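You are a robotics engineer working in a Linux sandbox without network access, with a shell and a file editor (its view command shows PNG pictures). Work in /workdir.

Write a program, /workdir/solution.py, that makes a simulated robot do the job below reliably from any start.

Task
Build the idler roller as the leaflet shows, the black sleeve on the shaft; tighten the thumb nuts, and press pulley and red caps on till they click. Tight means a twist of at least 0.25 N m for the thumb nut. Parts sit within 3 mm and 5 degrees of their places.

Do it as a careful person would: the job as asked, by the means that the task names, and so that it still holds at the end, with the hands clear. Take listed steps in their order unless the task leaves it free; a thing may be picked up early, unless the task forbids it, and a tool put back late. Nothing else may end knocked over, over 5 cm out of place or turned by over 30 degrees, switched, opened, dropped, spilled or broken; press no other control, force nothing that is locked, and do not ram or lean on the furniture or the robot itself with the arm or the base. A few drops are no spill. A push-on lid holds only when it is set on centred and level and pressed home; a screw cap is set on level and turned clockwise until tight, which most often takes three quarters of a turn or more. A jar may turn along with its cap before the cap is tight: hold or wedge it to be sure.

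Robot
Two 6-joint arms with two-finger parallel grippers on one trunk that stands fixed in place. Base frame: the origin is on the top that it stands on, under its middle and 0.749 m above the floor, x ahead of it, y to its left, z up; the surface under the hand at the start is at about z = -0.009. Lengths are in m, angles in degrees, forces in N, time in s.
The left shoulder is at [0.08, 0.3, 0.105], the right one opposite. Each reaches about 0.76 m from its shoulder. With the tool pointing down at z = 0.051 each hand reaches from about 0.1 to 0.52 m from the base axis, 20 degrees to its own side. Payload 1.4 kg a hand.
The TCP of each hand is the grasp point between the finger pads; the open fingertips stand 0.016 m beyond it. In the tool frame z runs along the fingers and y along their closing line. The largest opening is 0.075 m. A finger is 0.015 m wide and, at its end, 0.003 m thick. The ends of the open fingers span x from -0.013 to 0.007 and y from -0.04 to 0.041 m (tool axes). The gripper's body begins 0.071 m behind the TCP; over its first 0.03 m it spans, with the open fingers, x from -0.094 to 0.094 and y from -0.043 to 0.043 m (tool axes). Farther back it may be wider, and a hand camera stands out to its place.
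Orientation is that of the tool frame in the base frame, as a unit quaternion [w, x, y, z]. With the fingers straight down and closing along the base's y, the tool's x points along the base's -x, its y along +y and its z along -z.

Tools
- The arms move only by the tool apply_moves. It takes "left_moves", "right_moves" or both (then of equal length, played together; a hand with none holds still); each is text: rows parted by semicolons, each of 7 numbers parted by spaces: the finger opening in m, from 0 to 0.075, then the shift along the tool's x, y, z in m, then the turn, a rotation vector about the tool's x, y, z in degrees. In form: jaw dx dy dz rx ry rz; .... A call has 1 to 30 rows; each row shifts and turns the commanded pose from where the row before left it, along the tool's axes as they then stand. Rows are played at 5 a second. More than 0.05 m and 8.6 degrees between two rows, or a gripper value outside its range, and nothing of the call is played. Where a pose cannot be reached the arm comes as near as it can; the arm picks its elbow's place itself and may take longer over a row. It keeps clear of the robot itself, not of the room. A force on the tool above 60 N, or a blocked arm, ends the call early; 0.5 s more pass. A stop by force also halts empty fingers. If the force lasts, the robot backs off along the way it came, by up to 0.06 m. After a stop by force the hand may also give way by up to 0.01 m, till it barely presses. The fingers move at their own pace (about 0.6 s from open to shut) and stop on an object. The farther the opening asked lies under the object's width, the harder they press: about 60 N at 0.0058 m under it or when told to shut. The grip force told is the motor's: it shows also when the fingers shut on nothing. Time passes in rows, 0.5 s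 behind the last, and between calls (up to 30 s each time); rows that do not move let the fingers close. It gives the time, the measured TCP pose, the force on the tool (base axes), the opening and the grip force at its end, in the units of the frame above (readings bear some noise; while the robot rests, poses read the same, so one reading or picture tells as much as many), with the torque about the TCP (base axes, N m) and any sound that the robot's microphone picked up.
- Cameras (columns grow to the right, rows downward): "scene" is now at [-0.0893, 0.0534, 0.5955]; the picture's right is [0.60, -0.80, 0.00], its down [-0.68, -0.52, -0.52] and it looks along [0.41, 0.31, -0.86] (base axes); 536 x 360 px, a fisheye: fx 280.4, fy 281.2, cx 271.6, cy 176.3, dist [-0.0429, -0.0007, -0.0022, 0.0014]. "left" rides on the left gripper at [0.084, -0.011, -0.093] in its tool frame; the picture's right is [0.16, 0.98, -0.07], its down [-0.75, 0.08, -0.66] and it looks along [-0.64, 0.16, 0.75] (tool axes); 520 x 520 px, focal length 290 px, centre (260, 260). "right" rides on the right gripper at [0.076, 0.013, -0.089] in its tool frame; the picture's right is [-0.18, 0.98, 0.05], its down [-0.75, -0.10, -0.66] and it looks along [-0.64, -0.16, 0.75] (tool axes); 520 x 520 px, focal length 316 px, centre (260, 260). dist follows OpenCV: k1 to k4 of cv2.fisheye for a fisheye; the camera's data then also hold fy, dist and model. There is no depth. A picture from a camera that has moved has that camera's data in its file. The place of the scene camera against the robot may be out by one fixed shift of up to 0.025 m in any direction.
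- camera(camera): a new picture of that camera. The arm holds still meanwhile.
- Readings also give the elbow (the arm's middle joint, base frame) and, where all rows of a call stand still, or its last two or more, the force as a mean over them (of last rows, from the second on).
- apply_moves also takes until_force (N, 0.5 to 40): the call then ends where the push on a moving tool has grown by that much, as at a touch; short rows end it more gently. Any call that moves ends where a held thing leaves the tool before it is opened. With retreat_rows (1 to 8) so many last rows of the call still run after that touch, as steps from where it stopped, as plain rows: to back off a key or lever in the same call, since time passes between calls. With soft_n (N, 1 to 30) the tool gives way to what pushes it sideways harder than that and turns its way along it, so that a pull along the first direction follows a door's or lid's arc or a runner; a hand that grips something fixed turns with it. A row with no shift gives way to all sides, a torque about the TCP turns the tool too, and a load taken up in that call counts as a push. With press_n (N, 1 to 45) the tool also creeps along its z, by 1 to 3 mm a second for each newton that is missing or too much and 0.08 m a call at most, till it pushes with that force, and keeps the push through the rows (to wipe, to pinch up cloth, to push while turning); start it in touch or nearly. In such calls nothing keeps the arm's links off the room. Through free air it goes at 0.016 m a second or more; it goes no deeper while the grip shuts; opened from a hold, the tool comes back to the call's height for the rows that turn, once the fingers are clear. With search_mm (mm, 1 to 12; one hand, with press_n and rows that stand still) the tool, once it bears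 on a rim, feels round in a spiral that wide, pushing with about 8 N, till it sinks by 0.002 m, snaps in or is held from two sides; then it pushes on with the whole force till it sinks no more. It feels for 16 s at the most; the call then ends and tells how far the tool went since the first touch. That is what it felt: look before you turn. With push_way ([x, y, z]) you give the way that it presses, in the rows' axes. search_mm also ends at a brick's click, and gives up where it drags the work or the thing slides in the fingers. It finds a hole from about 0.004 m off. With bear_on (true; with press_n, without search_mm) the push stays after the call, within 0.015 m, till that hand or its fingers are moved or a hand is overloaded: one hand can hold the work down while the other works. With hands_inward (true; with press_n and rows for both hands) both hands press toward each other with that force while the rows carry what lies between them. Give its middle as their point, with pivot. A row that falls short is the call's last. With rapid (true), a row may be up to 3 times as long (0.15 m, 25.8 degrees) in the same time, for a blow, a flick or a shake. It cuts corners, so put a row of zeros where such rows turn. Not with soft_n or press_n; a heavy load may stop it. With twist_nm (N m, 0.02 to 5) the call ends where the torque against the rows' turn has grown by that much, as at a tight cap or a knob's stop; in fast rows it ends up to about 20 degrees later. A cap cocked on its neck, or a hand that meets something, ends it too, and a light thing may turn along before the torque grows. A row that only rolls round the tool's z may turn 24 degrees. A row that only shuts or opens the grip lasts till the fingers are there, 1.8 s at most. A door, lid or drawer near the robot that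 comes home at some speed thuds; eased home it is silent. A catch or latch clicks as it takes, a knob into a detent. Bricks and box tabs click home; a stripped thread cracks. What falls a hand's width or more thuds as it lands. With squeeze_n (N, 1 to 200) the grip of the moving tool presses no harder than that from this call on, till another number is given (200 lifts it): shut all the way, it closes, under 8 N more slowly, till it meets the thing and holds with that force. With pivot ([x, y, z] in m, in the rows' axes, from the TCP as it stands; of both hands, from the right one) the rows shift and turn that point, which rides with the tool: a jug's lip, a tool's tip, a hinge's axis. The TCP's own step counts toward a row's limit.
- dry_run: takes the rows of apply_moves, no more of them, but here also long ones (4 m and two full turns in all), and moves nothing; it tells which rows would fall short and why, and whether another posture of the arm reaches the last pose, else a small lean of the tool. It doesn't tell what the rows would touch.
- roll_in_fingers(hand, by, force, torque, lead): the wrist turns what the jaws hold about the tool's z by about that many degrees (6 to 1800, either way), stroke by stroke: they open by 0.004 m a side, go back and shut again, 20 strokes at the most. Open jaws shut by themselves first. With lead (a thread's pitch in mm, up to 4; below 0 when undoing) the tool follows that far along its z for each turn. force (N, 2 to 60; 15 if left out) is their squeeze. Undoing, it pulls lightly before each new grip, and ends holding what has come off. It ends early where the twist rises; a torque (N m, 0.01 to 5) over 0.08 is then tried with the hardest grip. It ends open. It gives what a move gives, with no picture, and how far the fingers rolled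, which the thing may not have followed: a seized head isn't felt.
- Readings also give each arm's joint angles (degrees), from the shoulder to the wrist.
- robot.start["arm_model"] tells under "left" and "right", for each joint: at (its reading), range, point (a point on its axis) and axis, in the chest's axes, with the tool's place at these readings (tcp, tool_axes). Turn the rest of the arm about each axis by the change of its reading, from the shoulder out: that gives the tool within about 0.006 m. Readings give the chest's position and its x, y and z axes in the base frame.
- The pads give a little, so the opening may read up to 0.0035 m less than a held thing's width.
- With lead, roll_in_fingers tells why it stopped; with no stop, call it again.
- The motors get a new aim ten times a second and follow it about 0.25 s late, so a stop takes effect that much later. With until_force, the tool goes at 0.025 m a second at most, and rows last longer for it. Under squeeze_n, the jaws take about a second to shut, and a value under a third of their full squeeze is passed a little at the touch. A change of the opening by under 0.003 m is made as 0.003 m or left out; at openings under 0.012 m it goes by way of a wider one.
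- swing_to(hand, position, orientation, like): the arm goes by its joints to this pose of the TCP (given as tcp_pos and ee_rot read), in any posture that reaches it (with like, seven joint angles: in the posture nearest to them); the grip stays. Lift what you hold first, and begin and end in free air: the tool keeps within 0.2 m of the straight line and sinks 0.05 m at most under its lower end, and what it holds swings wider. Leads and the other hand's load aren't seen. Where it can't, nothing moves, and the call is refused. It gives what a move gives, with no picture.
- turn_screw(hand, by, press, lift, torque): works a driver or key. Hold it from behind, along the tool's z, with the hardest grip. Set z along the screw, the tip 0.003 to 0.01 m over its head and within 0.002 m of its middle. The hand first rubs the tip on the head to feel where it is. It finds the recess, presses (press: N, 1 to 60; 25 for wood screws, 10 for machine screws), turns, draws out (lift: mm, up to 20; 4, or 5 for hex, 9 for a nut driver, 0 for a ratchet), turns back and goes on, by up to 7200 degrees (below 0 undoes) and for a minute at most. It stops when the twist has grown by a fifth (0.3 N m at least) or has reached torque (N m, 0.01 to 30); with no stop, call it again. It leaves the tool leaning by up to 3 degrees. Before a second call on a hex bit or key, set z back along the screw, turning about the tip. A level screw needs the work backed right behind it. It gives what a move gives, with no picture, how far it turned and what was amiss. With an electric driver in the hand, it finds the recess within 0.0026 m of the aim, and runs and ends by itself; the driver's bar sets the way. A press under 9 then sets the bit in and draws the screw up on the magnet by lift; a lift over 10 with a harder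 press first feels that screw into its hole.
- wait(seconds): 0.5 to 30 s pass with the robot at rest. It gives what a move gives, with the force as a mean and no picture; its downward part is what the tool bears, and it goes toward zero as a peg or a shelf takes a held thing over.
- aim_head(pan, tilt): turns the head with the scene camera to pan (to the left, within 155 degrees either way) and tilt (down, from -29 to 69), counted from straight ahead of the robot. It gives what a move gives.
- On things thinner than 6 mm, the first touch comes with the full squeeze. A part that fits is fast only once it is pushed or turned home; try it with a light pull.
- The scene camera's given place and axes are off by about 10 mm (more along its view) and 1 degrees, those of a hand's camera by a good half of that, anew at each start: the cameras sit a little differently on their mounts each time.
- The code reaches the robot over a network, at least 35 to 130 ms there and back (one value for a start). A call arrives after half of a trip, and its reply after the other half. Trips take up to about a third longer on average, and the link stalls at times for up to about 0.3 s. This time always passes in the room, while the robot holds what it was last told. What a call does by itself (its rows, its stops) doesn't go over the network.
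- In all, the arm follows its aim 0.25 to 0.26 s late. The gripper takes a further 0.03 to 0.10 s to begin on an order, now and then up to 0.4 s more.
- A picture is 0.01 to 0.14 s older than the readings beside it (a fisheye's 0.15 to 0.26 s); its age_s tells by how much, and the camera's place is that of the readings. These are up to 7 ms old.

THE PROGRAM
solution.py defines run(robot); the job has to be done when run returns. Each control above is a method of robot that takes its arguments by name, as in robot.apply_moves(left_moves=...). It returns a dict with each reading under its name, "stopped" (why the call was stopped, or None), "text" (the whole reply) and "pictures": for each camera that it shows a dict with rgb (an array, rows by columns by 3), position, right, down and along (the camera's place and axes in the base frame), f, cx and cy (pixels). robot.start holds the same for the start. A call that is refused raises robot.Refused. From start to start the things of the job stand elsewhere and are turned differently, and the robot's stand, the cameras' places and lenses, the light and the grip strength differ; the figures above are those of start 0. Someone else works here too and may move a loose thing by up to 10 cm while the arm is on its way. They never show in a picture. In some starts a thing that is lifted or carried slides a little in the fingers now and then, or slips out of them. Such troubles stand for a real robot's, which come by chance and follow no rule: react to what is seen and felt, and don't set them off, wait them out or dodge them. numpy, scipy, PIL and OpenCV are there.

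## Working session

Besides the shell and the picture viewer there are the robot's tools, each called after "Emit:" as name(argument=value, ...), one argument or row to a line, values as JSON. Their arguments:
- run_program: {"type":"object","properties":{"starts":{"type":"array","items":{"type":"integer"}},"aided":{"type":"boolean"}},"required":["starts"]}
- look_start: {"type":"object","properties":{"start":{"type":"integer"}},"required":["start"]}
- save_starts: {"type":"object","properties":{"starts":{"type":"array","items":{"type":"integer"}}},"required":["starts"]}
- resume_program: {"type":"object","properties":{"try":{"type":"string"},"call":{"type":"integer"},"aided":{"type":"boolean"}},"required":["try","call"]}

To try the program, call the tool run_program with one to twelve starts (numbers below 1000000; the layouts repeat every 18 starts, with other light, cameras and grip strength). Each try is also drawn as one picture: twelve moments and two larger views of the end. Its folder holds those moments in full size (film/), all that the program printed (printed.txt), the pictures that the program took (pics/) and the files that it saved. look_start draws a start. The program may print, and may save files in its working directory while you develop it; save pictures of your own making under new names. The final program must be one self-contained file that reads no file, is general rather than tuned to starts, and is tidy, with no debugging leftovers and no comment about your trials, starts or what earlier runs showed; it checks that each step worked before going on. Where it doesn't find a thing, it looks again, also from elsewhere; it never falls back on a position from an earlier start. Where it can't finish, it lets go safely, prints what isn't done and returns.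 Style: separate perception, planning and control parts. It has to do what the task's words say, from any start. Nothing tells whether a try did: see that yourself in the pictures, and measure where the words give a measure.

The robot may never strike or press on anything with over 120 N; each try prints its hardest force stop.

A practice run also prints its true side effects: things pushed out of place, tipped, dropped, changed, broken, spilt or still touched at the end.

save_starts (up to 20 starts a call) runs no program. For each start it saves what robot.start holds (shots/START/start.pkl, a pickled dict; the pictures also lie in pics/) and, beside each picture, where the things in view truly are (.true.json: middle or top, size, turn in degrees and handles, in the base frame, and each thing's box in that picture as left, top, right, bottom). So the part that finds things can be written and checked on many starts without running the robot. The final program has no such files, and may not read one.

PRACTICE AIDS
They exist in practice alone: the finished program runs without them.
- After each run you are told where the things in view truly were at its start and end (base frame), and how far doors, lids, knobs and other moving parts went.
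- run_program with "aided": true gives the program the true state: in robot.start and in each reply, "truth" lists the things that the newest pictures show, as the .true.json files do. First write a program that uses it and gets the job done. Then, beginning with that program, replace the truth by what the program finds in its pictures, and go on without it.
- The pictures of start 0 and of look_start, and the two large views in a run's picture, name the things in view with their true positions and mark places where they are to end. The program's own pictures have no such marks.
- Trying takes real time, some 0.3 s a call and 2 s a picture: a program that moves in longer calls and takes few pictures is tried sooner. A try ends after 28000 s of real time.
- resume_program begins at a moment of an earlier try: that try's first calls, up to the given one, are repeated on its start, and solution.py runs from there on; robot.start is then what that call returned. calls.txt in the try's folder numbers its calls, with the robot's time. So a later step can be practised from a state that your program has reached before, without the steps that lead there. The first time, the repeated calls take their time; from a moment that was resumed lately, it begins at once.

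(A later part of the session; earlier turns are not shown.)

```bash
cd /workdir && wc src/*.py && cat src/a_*.py src/c_*.py
```

```text
  161   671  5275 src/a_geometry.py
  205  1169  9468 src/b_solids.py
  157  1015  7385 src/c_parts.py
  437  2711 22349 src/d_vision.py
  248  1182 11115 src/e_belief.py
  197  1446 11377 src/f_planning.py
  156   859  7697 src/g_control.py
  178   936  9217 src/h_scene.py
   68   388  3478 src/i_handling.py
 1807 10377 87361 total
"""Builds the idler roller with two arms, guided by the hand cameras.

Lengths are in mm and angles in degrees; poses are 4 x 4 matrices in the base frame.
The file has five parts: models, perception, planning, control and the job.
"""
import functools
import itertools
from dataclasses import dataclass

import cv2
import numpy as np
from numpy.lib.stride_tricks import sliding_window_view
from scipy.linalg import block_diag
from scipy.spatial.distance import cdist
from scipy.spatial.transform import Rotation

cv2.setNumThreads(1)


class Trouble(Exception):
    """A step did not work."""


# ======================================================================================
# Models: geometry
# ======================================================================================

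X, Y, Z = np.eye(3)


def norm(v):
    return np.linalg.norm(v, axis=-1)


def unit(v):
    v = np.asarray(v, float)
    return v / np.maximum(norm(v), 1e-12)[..., None]


def rot(vector):
    """Rotation matrix of a rotation vector."""
    return cv2.Rodrigues(np.radians(np.asarray(vector, float)))[0]


def rotvec(matrix):
    return Rotation.from_matrix(matrix[:3, :3]).as_rotvec(degrees=True)


def pose(position=(0, 0, 0), matrix=np.eye(3)):
    result = np.eye(4)
    result[:3, :3], result[:3, 3] = matrix, position
    return result


def turn(vector):
    return pose(matrix=rot(vector))


def inv(frame):
    return pose(-frame[:3, :3].T @ frame[:3, 3], frame[:3, :3].T)


def apply(frame, points):
    return np.asarray(points, float) @ frame[:3, :3].T + frame[:3, 3]


def shifted(frame, shift):
    return pose(frame[:3, 3] + shift, frame[:3, :3])


def turned(frame, vector, about=None):
    """The frame turned by a rotation vector of the base frame, about a point or itself."""
    about = frame[:3, 3] if about is None else np.asarray(about)
    return pose(about, rot(vector)) @ shifted(frame, -about)


def swing(a, b):
    """The smallest rotation vector that takes direction a to direction b."""
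    axis = np.cross(a, b)
    return unit(axis) * np.degrees(np.arctan2(norm(axis), np.dot(a, b)))


def angle(a, b):
    return np.degrees(np.arccos(np.clip(unit(a) @ unit(b), -1, 1)))


def bearing(v):
    return np.degrees(np.arctan2(v[1], v[0]))


def heading(yaw):
    return rot(Z * yaw)[:, 0]


def gap(a, b):
    """Distance and angle between two poses."""
    cosine = (np.sum(a[:3, :3] * b[:3, :3]) - 1) / 2
    return norm(a[:3, 3] - b[:3, 3]), np.degrees(np.arccos(np.clip(cosine, -1, 1)))


def line(a, b, step, turn_step=6.0):
    """Poses on the straight way from a (left out) to b."""
    shift, vector = b[:3, 3] - a[:3, 3], rotvec(b @ inv(a))
    count = max(1, int(np.ceil(max(norm(shift) / step, norm(vector) / turn_step))))
    return [shifted(turned(a, vector * k / count), shift * k / count) for k in range(1, count + 1)]


# ======================================================================================
# Models: the arms
# ======================================================================================

SIDES = {"left": 1, "right": -1}
DOWN = np.diag([-1.0, 1.0, -1.0])
JOINT_LOW = np.array([-148, -88, -88, -178, -88, -118.0])
JOINT_HIGH = np.array([148, 118, 85, -2, 88, 118.0])
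JOINT_AXES = (Z, Y, Y, Y, X, Z)
LINKS = ((0, 0, 0), (20, 0, 0), (0, 0, 264), (245, 0, 60), (0, 0, -74), (0, 0, 0))
WRIST_TO_TOOL = pose((-44, 0, -166.3), DOWN)


def arm_base(side):
    return np.array([60.0, 300.0 * SIDES[side], 105.0])


def link_frames(side, joints):
    frames, frame = [], pose(arm_base(side))
    for link, axis, value in zip(LINKS, JOINT_AXES, joints):
        frame = frame @ pose(link, rot(axis * value))
        frames.append(frame)
    return frames


def forward(side, joints):
    return link_frames(side, joints)[-1] @ WRIST_TO_TOOL


def jacobian(side, joints, point):
    """Shift of a point on the hand, and turn of the hand, for a degree of each joint."""
    frames = link_frames(side, joints)
    axes = np.array([frame[:3, :3] @ axis for frame, axis in zip(frames, JOINT_AXES)])
    levers = point - np.array([frame[:3, 3] for frame in frames])
    return np.hstack([np.radians(np.cross(axes, levers)), axes]).T


def inverse(side, tools):
    """Joint angles for a tool pose, or an array of poses; not a number where out of reach."""
    x, y, z = np.moveaxis((tools @ inv(WRIST_TO_TOOL))[..., :3, 3] - arm_base(side), -1, 0)
    yaw = np.arctan2(y, x)
    a, b, c = np.moveaxis(tools[..., :3, :3] @ DOWN, (-2, -1), (0, 1))
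    a, b = np.cos(yaw) * a + np.sin(yaw) * b, np.cos(yaw) * b - np.sin(yaw) * a
    pitch, lean, roll = np.arctan2(a[2], c[2]), np.arcsin(np.clip(-b[2], -1, 1)), np.arctan2(b[0], b[1])
    out = np.hypot(x, y) - LINKS[1][0] - LINKS[4][2] * np.sin(pitch)
    up = z - LINKS[4][2] * np.cos(pitch)
    upper, fore, span = norm(LINKS[2]), norm(LINKS[3]), np.hypot(out, up)
    span = np.where((span > 50) & (span < upper + fore), span, np.nan)
    shoulder = np.arctan2(out, up) - np.arccos((upper**2 + span**2 - fore**2) / (2 * upper * span))
    elbow = (np.pi - np.arccos((upper**2 + fore**2 - span**2) / (2 * upper * fore))
             - np.arctan2(LINKS[3][0], LINKS[3][2]))
    return np.degrees(np.stack([yaw, shoulder, elbow, pitch - shoulder - elbow, lean, roll], -1))


# ======================================================================================
# Models: the hand and the parts, at their nominal size
# ======================================================================================

TIP = 15.0
FINGER_RAILS = np.array([
    [(7.0, 0.0, TIP), (8.7, 0.9, -11.2), (8.2, 3.6, -51.7), (6.2, 5.3, -63.6)],
    [(7.0, 2.8, TIP), (6.8, 7.8, -11.2), (7.3, 25.1, -51.7), (6.5, 26.0, -63.6)],
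    [(-5.1, 1.2, TIP), (-26.2, 4.7, -9.0), (-49.6, 12.4, -35.0), (-79.1, 21.0, -63.0)],
    [(-5.1, 0.0, TIP), (-26.2, 0.7, -9.0), (-49.6, 2.4, -35.0), (-79.1, 6.0, -63.0)]])

PEDESTAL_X, STUD_Y, AXIS_Z, STUD_TOP = 56.8, 28.0, 35.3, 59.8
SHELL_HALF, SHAFT_HALF, HEAD, SLEEVE_HALF, PULLEY_HALF = 15.2, 83.0, 5.0, 40.0, 8.1
EAR, ARCH, NIPPLE_TOP, NUT_HEIGHT, RED_HEIGHT = 11.6, 17.4, 25.1, 20.0, 12.6
TRAY_FLOOR, TRAY_RIM = 4.0, 14.0
LEAFLET_SIZE = (210.0, 96.0, 265.0)     # half width, half depth, height


@functools.lru_cache(maxsize=64)
def hand_shape(side, opening):
    half, way = opening / 2, SIDES[side]
    fingers = [Finger((FINGER_RAILS + half * Y) * [1, sign, 1]) for sign in (1, -1)]
    plate = Prism(rectangle(-31, 6.6, way * (half - 35.6), way * (half + 23.6)), -69.8, -63.6)
    shape = Shape(fingers + [plate, Prism(rectangle(-80, -8, -47, 47), -110, -72, spacing=20)])
    x, _, z = shape.points.T
    shape.weights *= ((x > -11) | (z > -40)) * (z > -71) * np.where(shape.sharp & (z < -55), 0.4, 1)
    return shape


def mirrored(profile):
    return profile + [(radius, -z) for radius, z in reversed(profile)]


def bed_solids():
    solids = [Prism(rectangle(-99.8, 99.8, -47.8, 47.8), 2.0, 8.7, spacing=4)]
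    pedestal = ([(-38.7, 9.3), (38.7, 9.3), (38.7, AXIS_Z)] + arc((0, AXIS_Z), 11.3, 0, -180)
                + [(-38.7, AXIS_Z)])
    for x in (-PEDESTAL_X, PEDESTAL_X):
        solids.append(Prism(pedestal, x - 11.8, x + 11.8, ALONG_X, spacing=2.5))
        solids += [Lathe(rectangle(0, 2.4, AXIS_Z, STUD_TOP), pose((x, y, 0)), facets=20)
                   for y in (-STUD_Y, STUD_Y)]
    return solids


def cap_solids():
    body = ([(38.7, 0.3), (38.7, EAR)] + arc((0, 0), ARCH, 42, 138, 10)
            + [(-38.7, EAR), (-38.7, 0.3)] + arc((0, 0), 11.4, 178.5, 1.5, 12))
    nipple = [(0, ARCH - 0.2), (2.7, ARCH - 0.2), (2.7, 24.5), (2.1, NIPPLE_TOP), (0, NIPPLE_TOP)]
    holes = [Mouth(3.25, pose((0, y, EAR - 0.25))) for y in (-STUD_Y, STUD_Y)]
    return [Prism(body, -11.8, 11.8, ALONG_X), Lathe(nipple, facets=20)] + holes


def tray_shape(length, width):
    a, b = length / 2, width / 2
    rims = [(-a, a, -b, 3 - b), (-a, a, b - 3, b), (-a, 3 - a, -b, b), (a - 3, a, -b, b)]
    return Shape([Box(-a, a, -b, b, -10, TRAY_FLOOR)] + [Box(*rim, -10, TRAY_RIM) for rim in rims])


def grasps(contact, closing, approach, width, depths, tilts, aside=0.0):
    """Ways to hold a part: (contact point, tool pose from that point, width, awkwardness).

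    The fingertips stand a depth beyond the contact, which lies aside along the tool's x.
    """
    axes = np.array([np.cross(closing, approach), closing, approach]).T
    return [(np.array(contact, float), pose(matrix=axes @ rot(Y * tilt)) @ pose((-aside, 0, depth - TIP)),
             width, rank + (tilt / 60)**2) for tilt in tilts for rank, depth in enumerate(depths)]


SPINS = [turn(Z * spin) for spin in range(0, 360, 10)]
HALF_TURN = [np.eye(4), turn(Z * 180)]
SPINS_AND_FLIPS = SPINS + [turn(X * 180) @ spin for spin in SPINS]
TILTS = range(-50, 51, 10)


@dataclass(eq=False)
class Kind:
    """A kind of part. Its rests are the turns it can lie in, the usual ones first."""

    name: str
    colour: str
    solids: list
    symmetries: list
    rests: list
    holds: list = ()
    count: int = 1
    usual: int = 1
    support: float = 0.6        # least share of its contour that shows as edges
    size_doubt: float = 0.005   # share by which its apparent size misleads about its distance

    def resize(self, scale):
        self.shape = shape = Shape(self.solids, scale)
        inner = np.random.default_rng(0).uniform(shape.low, shape.high, (1500, 3))
        self.core = inner[shape.distance(inner) < -0.8][:40]
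        self.grasps = np.array([pose(contact * scale) @ tool for contact, tool, _, _ in self.holds])
        self.widths = np.array([width * scale for _, _, width, _ in self.holds])
        self.awkward = np.array([awkward for _, _, _, awkward in self.holds])
        return self

    @property
    def round(self):
        return len(self.symmetries) >= len(SPINS)

    def lying(self, rest, yaw, floor):
        """The pose of the part as it lies on a floor point."""
        matrix = rot(Z * yaw) @ rot(rest)
        points = self.shape.points @ matrix.T
        return pose(floor - np.r_[(matrix @ self.shape.middle)[:2], points[:, 2].min()], matrix)

    def nearest(self, frame, other):
        """Of the poses that look the same as frame, the one turned most like other."""
        same = frame @ np.array(self.symmetries)
        best = same[np.argmax(np.sum(same[:, :3, :3] * other[:3, :3], (1, 2)))]
        if self.round:
            return pose(best[:3, 3], rot(swing(other[:3, 2], best[:3, 2])) @ other[:3, :3])
        return best


BED = Kind("bed", "green", bed_solids(), HALF_TURN, [X * 0], support=0.45, size_doubt=0.0015)
SHELL = Kind(
    "shell", "bronze",
    [Lathe(mirrored([(7.4, SHELL_HALF), (14.1, SHELL_HALF), (14.85, 14.45), (14.85, 13.3),
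                     (14.1, 12.6), (11.0, 12.6)]), half=True)],
    [np.eye(4), turn(Y * 180)], [X * 90, X * -90, X * 0],
    grasps((0, 9, 0), Z, Y, 30.4, (5, 3), TILTS)
    + grasps((0, 2, 0), X, -Y, 22.0, (1.2,), (0,), aside=-2),
    count=4, usual=2, support=0.52)
SHAFT = Kind(
    "shaft", "grey",
    [Lathe([(0, -SHAFT_HALF), (10.2, -SHAFT_HALF), (10.9, 0.7 - SHAFT_HALF), (10.9, 4.3 - SHAFT_HALF),
            (10.2, HEAD - SHAFT_HALF), (6.95, HEAD - SHAFT_HALF), (6.95, SHAFT_HALF - 1.2),
            (5.8, SHAFT_HALF), (0, SHAFT_HALF)], spacing=3)],
    SPINS, [X * 90], [hold for way in (Y, -Y) for hold in grasps((0, 0, -3), way, X, 14.0, (6,), TILTS)],
    support=0.45, size_doubt=0.03)
SLEEVE = Kind(
    "sleeve", "grey", [Lathe(mirrored([(7.2, SLEEVE_HALF), (11.6, SLEEVE_HALF), (11.8, 39.8)]), spacing=2.5)],
    SPINS_AND_FLIPS, [X * 90, X * 0], grasps((0, 0, 0), Y, X, 24.0, (11, 7), TILTS, aside=-3))
PULLEY = Kind(
    "pulley", "yellow",
    [Lathe(mirrored([(7.3, 7.3), (8.1, PULLEY_HALF), (19.8, PULLEY_HALF), (20, 7.9), (20, 6),
                     (15.3, 1.4)]), facets=56)],
    SPINS_AND_FLIPS, [X * 90, X * 0], grasps((0, 0, 0), Y, X, 40.0, (9,), TILTS, aside=-1.5))
CAP = Kind(
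    "bearing cap", "green", cap_solids(), HALF_TURN, [X * 0, Y * 90],
    grasps((0, -30, 6), X, -Z, 24.0, (4, 2), TILTS), count=2, size_doubt=0.003)
NUT = Kind(
    "thumb nut", "grey",
    [Lathe([(3.3, 0), (7.3, 0), (7.3, 10.5), (12.45, 11.1), (12.45, 19.2), (11.7, NUT_HEIGHT),
            (3.3, NUT_HEIGHT)])],
    SPINS, [X * 0, X * 90, X * 180], grasps((0, 0, 15.5), Y, -Z, 24.5, (4,), TILTS),
    count=4, size_doubt=0.03)
RED_CAP = Kind(
    "red cap", "red", [Lathe([(0, 0), (7, 0), (7, 9.9), (5, RED_HEIGHT), (0, RED_HEIGHT)], facets=32)],
    SPINS, [X * 0, X * 90, X * 180], grasps((0, 0, 6.5), Y, -Z, 14.0, (3.5, 2), TILTS),
    count=2, support=0.7, size_doubt=0.01)
PARTS = (SHELL, SHAFT, SLEEVE, PULLEY, CAP, NUT, RED_CAP)
```

```bash
cd /workdir && cat src/e_*.py src/f_*.py
```

```text
# ======================================================================================
# Perception: what is believed about the arms and the things
# ======================================================================================

LINK_MASSES = ((1, (0, 0, 130), 1.2), (2, (120, 0, 55), 0.9), (3, (20, 0, -65), 0.85), (5, (0, 0, -80), 0.8))
USUAL_TORQUES = np.array([0, 8, 5.5, 0, 0, 0])
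SAG = np.array([0, 0.06, 0.11, 0.42, 0.94, 0])     # degrees for each N m that the readings miss
STIFFNESS = np.radians([80, 80, 80, 40, 16, 16])    # N m for each degree that a joint is off its aim


def push_torques(side, joints, point, force):
    return np.degrees(jacobian(side, joints, point)[:3]).T @ force / 1000


def weight_torques(side, joints):
    frames, torques = link_frames(side, joints), np.zeros(6)
    for link, point, mass in LINK_MASSES:
        rise = np.degrees(jacobian(side, joints, apply(frames[link], point))[2, :link + 1])
        torques[:link + 1] -= rise * mass * 9.81e-3
    return torques


@dataclass(eq=False)
class Thing:
    kind: Kind
    pose: np.ndarray
    built: bool = False
    sightings: int = 0

    @property
    def middle(self):
        return apply(self.pose, self.kind.shape.middle)

    @property
    def solid(self):
        return self.kind.shape, self.pose


class Belief:
    """A Kalman filter over the arms' errors, the kit's size, the table's height and the things' poses."""

    WOBBLE = 0.12   # error of a joint that changes as the joint turns

    def __init__(self):
        self.covariance, self.slots, self.values, self.things = np.zeros((0, 0)), {}, {}, []
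        for side in SIDES:
            self.add((side, "offsets"), np.zeros(6), spread((2.5, 2, 2), (2.5, 2.5, 3)))
            self.add((side, "wobble"), np.zeros(6), spread(self.WOBBLE, self.WOBBLE))
            self.add((side, "base"), pose(arm_base(side), rot(Y * -1.2)), spread(4, (0.2, 0.4, 0.1)))
            self.add((side, "hand"), np.eye(4), spread(1.2, 0.4))
        self.add("scale", np.array([0.975]), [[0.035**2]])
        self.add("table", np.array([-5.0]), [[6.0**2]])
        self.resize()

    @property
    def scale(self):
        return self.values["scale"][0]

    @property
    def table(self):
        return self.values["table"][0]

    def all(self, kind):
        return [thing for thing in self.things if thing.kind is kind]

    def resize(self):
        for kind in (BED, *PARTS):
            kind.resize(self.scale)

    def add(self, key, value, covariance):
        size = len(self.covariance)
        self.slots[key], self.values[key] = slice(size, size + len(covariance)), value
        self.covariance = block_diag(self.covariance, covariance)

    def joint_errors(self, side, joints):
        return (self.values[side, "offsets"] + self.values[side, "wobble"]
                + SAG * (weight_torques(side, joints) - USUAL_TORQUES))

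    def stand(self, side):
        return self.values[side, "base"] @ pose(-arm_base(side))

    def tool(self, side, joints):
        """Where the hand truly is at these joint readings."""
        return self.stand(side) @ forward(side, joints + self.joint_errors(side, joints)) @ self.values[side, "hand"]

    def rough_joints(self, side, tools):
        nominal = inv(self.stand(side)) @ tools @ inv(self.values[side, "hand"])
        return inverse(side, nominal) - self.values[side, "offsets"]

    def joints(self, side, tool):
        """The joint readings at which the hand truly is at this pose."""
        rough = self.rough_joints(side, tool)
        if np.isnan(rough).any():
            raise Trouble("a pose is out of reach")
        return rough + self.values[side, "offsets"] - self.joint_errors(side, rough)

    def arm_moved(self, side, travel):
        slot, kept = self.slots[side, "wobble"], np.exp(-travel / 10)
        self.values[side, "wobble"] *= kept
        self.covariance[slot] *= kept[:, None]
        self.covariance[:, slot] *= kept
        self.covariance[slot, slot] += np.diag(self.WOBBLE**2 * (1 - kept**2))

    def put(self, thing, frame, doubt=spread(40, 20)):
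        """Forgets where the thing was."""
        if thing not in self.slots:
            self.add(thing, None, doubt)
        if thing not in self.things:
            self.things.append(thing)
        thing.pose, slot = frame, self.slots[thing]
        self.covariance[slot] = self.covariance[:, slot] = 0
        self.covariance[slot, slot] = doubt

    def shake(self, things, doubt):
        """The things may have moved, all as one with the first."""
        slopes = self.matrix({thing: lever(thing.pose, things[0].pose).T for thing in things})
        self.covariance += slopes.T @ doubt @ slopes

    def matrix(self, slopes):
        result = np.zeros((len(next(iter(slopes.values()))), len(self.covariance)))
        for key, slope in slopes.items():
            result[:, self.slots[key]] = slope
        return result

    def doubt(self, slopes):
        return slopes @ self.covariance @ slopes.T

    def learn(self, slopes, before, change, after=0):
        """A quantity with these slopes and the covariance before is now changed, with the one after."""
        gain = self.covariance @ slopes.T @ np.linalg.inv(before)
        self.covariance -= gain @ (before - after) @ gain.T
        self.covariance = (self.covariance + self.covariance.T) / 2
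        step = gain @ change
        for key, slot in self.slots.items():
            if isinstance(key, Thing):
                key.pose = moved(key.pose, step[slot])
            elif self.values[key].ndim == 2:
                self.values[key] = moved(self.values[key], step[slot])
            else:
                self.values[key] = self.values[key] + step[slot]
        if abs(self.scale - BED.shape.scale) > 0.0004:
            self.resize()

    def constrain(self, slopes, change, noise):
        slopes = self.matrix(slopes)
        self.learn(slopes, self.doubt(slopes) + noise, change)

    def lay(self, thing, resting, height_doubt, tilt_doubt):
        """The thing has the height over the table and the tilt of this resting pose."""
        self.constrain({thing: np.eye(6)[2:5], "table": [[-1], [0], [0]]}, difference(resting, thing.pose)[2:5],
                       block_diag(height_doubt**2, tilt_doubt[3:5, 3:5]))

    def tie(self, thing, other, frame, doubt):
        """The thing sits on the other one, at about this pose."""
        self.put(thing, frame)
        self.constrain({thing: np.eye(6), other: -lever(frame, other.pose)}, np.zeros(6), doubt)

    def hand_slopes(self, side, joints, frame):
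        """How the place of a pose, as reckoned through this arm, depends on the arm's errors."""
        tool, by_joints = self.tool(side, joints), jacobian(side, joints + self.values[side, "offsets"], frame[:3, 3])
        return {(side, "offsets"): -by_joints, (side, "wobble"): -by_joints,
                (side, "base"): -lever(frame, self.values[side, "base"]),
                (side, "hand"): -lever(frame, tool) @ np.kron(np.eye(2), tool[:3, :3])}

    def sight(self, side, joints, eye, thing):
        """Slopes and covariance of the pose at which a hand camera should see the thing."""
        ray = np.r_[thing.pose[:3, 3] - eye, 0, 0, 0][:, None]
        slopes = self.matrix({**self.hand_slopes(side, joints, thing.pose), thing: np.eye(6),
                              "scale": -ray / self.scale})
        return slopes, self.doubt(slopes) + ray @ ray.T * thing.kind.size_doubt**2 + spread(0.15, 12 / thing.kind.shape.radius)


class Eyes:
    """Takes pictures with the hand cameras and keeps the belief up to date."""

    def __init__(self, robot, belief):
        self.robot, self.belief, self.mounts, self.whites = robot, belief, {}, {}

    def shot(self, camera):
        return self.robot.camera(camera=camera)["pictures"][camera]

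    def finger_picture(self, arm):
        """A picture with the stated camera pose in the tool frame."""
        data = self.shot(arm.side)
        mount = inv(forward(arm.side, arm.motors)) @ camera_frame(data)
        return Picture(data["rgb"], data["f"], (data["cx"], data["cy"]), mount)

    def picture(self, arm):
        picture = self.finger_picture(arm)
        picture.white = self.whites[arm.side]
        self.locate(picture, arm)
        return picture

    def locate(self, picture, arm):
        tool = arm.tool
        picture.camera = tool @ self.mounts[arm.side]
        picture.blockers = [(hand_shape(arm.side, round(arm.width)), tool)]
        for thing, grip in arm.held.items():
            thing.pose = tool @ grip.pose

    def in_front_of(self, picture, thing):
        """The other things that may hide a part of this one."""
        def cone(other):
            return np.degrees(np.arcsin(min(1, other.kind.shape.radius / norm(other.middle - picture.eye))))

        return [other.solid for other in self.belief.things if other is not thing
                and angle(other.middle - picture.eye, thing.middle - picture.eye) < cone(other) + cone(thing)]

    def match(self, picture, thing, doubt, start=None):
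        """The thing's fit in the picture, if it is seen about where it is believed to be."""
        blockers = self.in_front_of(picture, thing)
        across = np.cross(np.eye(3), unit(thing.middle - picture.eye))
        reach = min(45, 1.5 + 2.5 * np.sqrt(np.trace(across @ doubt[:3, :3] @ across.T)))
        if start is None:
            fit = track(picture, thing.kind, thing.pose, doubt, reach, blockers)
        else:
            fit = refine(picture, thing.kind.shape, start, thing.pose, doubt, blockers)
        change = difference(fit.pose, thing.pose)
        seen = (fit.support > 0.85 * thing.kind.support and fit.shown > 0.15
                and change @ np.linalg.solve(doubt, change) < 60
                and (thing.kind.colour == "grey" or looks_like(picture, thing.kind, fit.pose, blockers)))
        return fit if seen else None

    def follow(self, picture, arm, thing, start=None):
        """Whether a thing that is not in the hand is seen; if so, the belief learns from it."""
        slopes, doubt = self.belief.sight(arm.side, arm.joints, picture.eye, thing)
        fit = self.match(picture, thing, doubt, start)
        if fit:
            self.belief.learn(slopes, doubt, difference(fit.pose, thing.pose), fit.covariance)
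            self.locate(picture, arm)
            thing.sightings += 1
        return fit

    def follow_held(self, picture, arm, thing):
        """Whether a held thing is seen; if so, its pose in the fingers is corrected."""
        tool = arm.tool
        axes = np.kron(np.eye(2), tool[:3, :3])
        doubt = axes @ arm.held[thing].covariance @ axes.T
        fit, slid = (self.match(picture, thing, doubt + spread(shift, tilt, tool))
                     for shift, tilt in ((0.1, 0.2), ((3, 0.3, 3), (1, 8, 1))))
        if slid and (not fit or slid.support > fit.support + 0.03):
            fit = slid
        if fit:
            arm.held[thing] = Fit(inv(tool) @ fit.pose, axes.T @ fit.covariance @ axes)
            self.locate(picture, arm)
        return fit


# ======================================================================================
# Planning
# ======================================================================================

BODY_BALLS = np.array([(x, y, -93, 24) for x in (-72, -44, -16) for y in (-25, 0, 25)]
                      + [(x, y, -95, 24) for x in (15, 45, 78) for y in (-14, 14)]
                      + [(-44, 0, -128, 40), (-44, 0, -166, 44)], float)
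POLE_RADIUS = 60.0
WIDE_OPEN, GAP_TO_TAKE, GAP_TO_LEAVE = 75.0, 11.0, 6.0
HARDEST_PUSH = 48.0
PARKED = np.array([0, -10, 22, -12, 0, 0.0])


@functools.lru_cache(maxsize=None)
def hand_balls(opening):
    """Centres and radii of balls that stand for the hand; those on the fingers are mere points."""
    heights = TIP - np.array([0, 4, 8, 13, 19, 26, 35, 45, 56, 67, 78])
    finger = np.array([[np.interp(z, rail[::-1, 2], rail[::-1, k]) for k in range(3)] + [0]
                       for rail in [*FINGER_RAILS, *(FINGER_RAILS[:2] + FINGER_RAILS[:1:-1]) / 2] for z in heights])
    finger[:, 1] += opening / 2
    return np.vstack([finger, finger * [1, -1, 1, 1], BODY_BALLS])


def arm_balls(side, joints):
    shoulder, elbow, wrist = (frame[:3, 3] for frame in link_frames(side, joints)[1:4])
    links = ((arm_base(side) * [1, 1, 0], shoulder), (shoulder, elbow), (elbow, wrist))
    return np.array([[*(a + (b - a) * share), 45] for a, b in links for share in (0.2, 0.4, 0.6, 0.8, 1)])


def joint_margin(joints):
    return np.nan_to_num(np.minimum(joints - JOINT_LOW, JOINT_HIGH - joints).min(-1), nan=-90)


def joint_path(waypoints, pace=1.0):
    """Joint angles in steps of about a row, from the first waypoint (left out) through the others."""
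    path = []
    for a, b in zip(waypoints, waypoints[1:]):
        count = max(1, int(np.ceil(norm((b - a) / [4.5, 5, 6, 7, 7, 7]) / pace)))
        path += [a + (b - a) * k / count for k in range(1, count + 1)]
    return path


class Planner:
    """Chooses hand poses and ways that keep clear of everything known."""

    def __init__(self, belief, arms):
        self.belief, self.arms = belief, arms
        self.furniture = []     # (shape, pose, margin) of what never moves

    def clearance(self, side, joints, opening, held={}, ignored=(), alone=False):
        """Least distance from anything else, for each of a list of joint angles."""
        balls = hand_balls(round(opening))
        for thing, grip in held.items():
            points = thing.kind.shape.points
            points = apply(grip.pose, points[::len(points) // 50 + 1])
            balls = np.vstack([balls, np.c_[points, np.zeros(len(points))]])
        offsets = {name: self.belief.values[name, "offsets"] for name in SIDES}
        balls = np.array([np.vstack([np.c_[apply(self.belief.tool(side, each), balls[:, :3]), balls[:, 3]],
                                     arm_balls(side, each + offsets[side])[7:]]) for each in joints])
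        points, radii = balls[..., :3], balls[..., 3]
        distance = np.minimum(points[..., 2] - self.belief.table, norm(points[..., :2]) - POLE_RADIUS)
        things = [(*thing.solid, 0) for thing in self.belief.things if thing not in held and thing not in ignored]
        for shape, frame, margin in things + self.furniture:
            local = apply(inv(frame), points)
            near = norm(local - np.clip(local, shape.low, shape.high)) < radii + margin + 30
            if near.any():
                distance[near] = np.minimum(distance[near], shape.distance(local[near]) - margin)
        if alone:
            return (distance - radii).min(1)
        other = next(arm for arm in self.arms.values() if arm.side != side)
        theirs = hand_balls(round(other.width))
        theirs = np.vstack([theirs[:-len(BODY_BALLS):5] + [0, 0, 0, 6], BODY_BALLS])
        theirs = np.vstack([np.c_[apply(other.tool, theirs[:, :3]), theirs[:, 3]],
                            arm_balls(other.side, other.joints + offsets[other.side])])
        apart = (cdist(points.reshape(-1, 3), theirs[:, :3]) - theirs[:, 3] - 20).min(1).reshape(distance.shape)
        return (np.minimum(distance, apart) - radii).min(1)

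    def strain(self, side, tools):
        """How awkward each hand pose is for the arm; infinite where it cannot be reached."""
        joints = self.belief.rough_joints(side, tools)
        margin = joint_margin(joints)
        body = tools[..., :3, :3] @ BODY_BALLS[:, :3].T + tools[..., :3, 3:]
        from_base = np.linalg.norm(body[..., :2, :] - arm_base(side)[:2, None], axis=-2).min(-1)
        strain = ((np.maximum(12 - margin, 0) / 5)**2 + (np.maximum(170 - from_base, 0) / 25)**2
                  + (np.maximum(-45 - joints[..., 2], 0) / 8)**2 + (joints[..., 5] / 200)**2
                  + 6 * (1 + tools[..., 2, 2]))
        above = (body[..., 2, :] - BODY_BALLS[:, 3]).min(-1) - self.belief.table
        return np.where((margin > 3) & (from_base > 115) & (joints[..., 2] > -64) & (above > 8), strain, np.inf)

    def choose(self, side, tools, opening, ignored=(), way_in=Z * 25, extra=0, held={}):
        """The cost and index of the best of some hand poses, each come to along the way in."""
        tools = np.array(tools)
        before = tools.copy()
        before[:, :3, 3] += way_in
        costs = (self.strain(side, tools) + self.strain(side, before)) / 2 + extra
        best = (np.inf, None)
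        for index in np.argsort(costs)[:60]:
            if costs[index] >= best[0]:
                break
            joints = [self.belief.joints(side, shifted(tools[index], way_in * share)) for share in (0, 0.3, 1)]
            clearance = self.clearance(side, joints, opening, held, ignored, alone=True).min()
            if clearance > -0.7:
                best = min(best, (costs[index] + max(4 - clearance, 0)**2 / 4, index), key=lambda each: each[0])
        return best

    def reach(self, side, thing, frame, grasp, opening, way_in=Z * 25):
        """The cost of holding the thing by this grasp at a pose, and the best of the poses that look the same."""
        frames = frame @ np.array(thing.kind.symmetries)
        cost, index = self.choose(side, frames @ grasp, opening, [thing], way_in)
        return cost, None if index is None else frames[index]

    def carry(self, side, thing, start, goal):
        """The cost, the grasp's index and the start pose for the best way to take a thing to a goal."""
        kind, best = thing.kind, (np.inf, None, None)
        strains = sum(self.strain(side, frame @ np.array(kind.symmetries) @ kind.grasps[:, None]).min(1)
                      for frame in (start, goal)) + kind.awkward
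        for index in np.argsort(strains):
            if strains[index] >= best[0]:
                break
            grasp, width = kind.grasps[index], kind.widths[index]
            cost, frame = self.reach(side, thing, start, grasp, width + GAP_TO_TAKE)
            cost += self.reach(side, thing, goal, grasp, width + GAP_TO_LEAVE)[0] + kind.awkward[index]
            best = min(best, (cost, index, frame), key=lambda each: each[0])
        return best

    def view(self, side, mount, point, distance, yaw=0, pitch=15):
        """A hand pose whose camera sees the point in front of the fingers; yaw is from the arm's own."""
        outward = bearing(point - arm_base(side))
        tools, extra = [], []
        for tilt, spin, ahead, share in itertools.product(range(0, 61, 5), range(-100, 101, 20), (22, 30), (1, 0.85, 1.2)):
            seen = mount[:3, 3] + rot(Y * -ahead) @ Z * distance * share
            tools.append(pose(point, rot(Z * outward) @ rot(Y * -tilt) @ rot(Z * spin) @ DOWN) @ pose(-seen))
            extra.append(((tilt - pitch) / 15)**2 + ((spin - yaw) / 30)**2 + (ahead > 22) + (share != 1))
        low = np.array(tools)[:, 2, 3] < point[2] + 0.25 * distance
        _, index = self.choose(side, tools, WIDE_OPEN, way_in=Z * -20, extra=np.where(low, np.inf, extra))
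        return None if index is None else tools[index]

    def pushing(self, side, point, way, opening, ignored):
        """A hand pose whose fingertips both touch a face at this point, and can push it hard along a level way."""
        tips = np.array([(x, y * (opening / 2 + 1), TIP) for x in (-5, 7) for y in (-1, 1)])
        tools = []
        for rise, yaw, roll in itertools.product(range(15, 66, 5), range(-60, 61, 10), range(0, 360, 180 if opening else 20)):
            along = rot(Z * yaw) @ way * np.cos(np.radians(rise)) - Z * np.sin(np.radians(rise))
            closing = rot(along * roll) @ unit(np.cross(way, along))
            axes = np.array([np.cross(closing, along), closing, along]).T
            middle = axes @ tips.mean(0)
            tools.append(pose(point - middle - way * ((tips @ axes.T - middle) @ way).max(), axes))
        tools = np.array(tools)
        tools, extra = tools[np.isfinite(self.strain(side, tools))], []
        for tool, joints in zip(tools, self.belief.rough_joints(side, tools)):
            torques = push_torques(side, joints, point, way * HARDEST_PUSH)
            give = torques * (1 / STIFFNESS + SAG)
            extra.append(4 * np.radians(give) @ torques - 6 * tool[2, 2] if joint_margin(joints + give) > 2 else np.inf)
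        _, index = self.choose(side, tools, opening, ignored, -20 * way, np.array(extra))
        if index is None:
            raise Trouble(f"the {side} hand cannot get at the end of the shaft")
        return tools[index]

    def parking(self, side):
        """Joint angles at which the arm stands folded and out of the other's way."""
        options = [PARKED + [SIDES[side] * yaw, 0, 0, 0, 0, 0] for yaw in (60, 80, 100, 120, 140, 40, 20, 0)]
        return options[np.argmax(np.minimum(self.clearance(side, options, WIDE_OPEN), 28))]

    def route(self, arm, goal, margin=20.0):
        """A joint path to the goal angles."""
        start, opening = arm.joints, max(arm.width, arm.opening)
        at_start, at_goal = self.clearance(arm.side, [start, goal], opening, arm.held)
        if at_goal < -2 or joint_margin(goal) < 0:
            raise Trouble(f"the {arm.side} arm has no room where it should go")

        def shortfall(vias):
            path = joint_path([start, *vias, goal], 0.4)
            gone = np.cumsum(norm(np.diff([forward(arm.side, each)[:3, 3] for each in [start, *path]], axis=0)))
            wanted = np.minimum(np.minimum(at_start - 2 + 0.1 * gone, at_goal - 2 + 0.1 * (gone[-1] - gone)), margin)
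            return np.max(wanted - self.clearance(arm.side, path, opening, arm.held))

        def ways():
            yield []
            for lift in (4, 8, 13, 20, 30):
                yield [each - [0, lift, 0, 0, 0, 0] for each in (start, goal)]
            random = np.random.default_rng(0)
            for _ in range(40):
                a, b = (each - [0, random.uniform(0, 20), random.uniform(-3, 8), 0, 0, 0] for each in (start, goal))
                drawn_in = random.uniform(0, 1) * np.array([0, 1, 1, 1, 1, 0])
                yield [a, a + (PARKED - a) * drawn_in, b + (PARKED - b) * drawn_in, b]

        tried = []
        for vias in ways():
            tried.append((shortfall(vias), vias))
            if tried[-1][0] <= 0:
                break
        worst, vias = min(tried, key=lambda each: each[0])
        if worst > 10:
            raise Trouble(f"no free way for the {arm.side} arm")
        return joint_path([start, *vias, goal])
```

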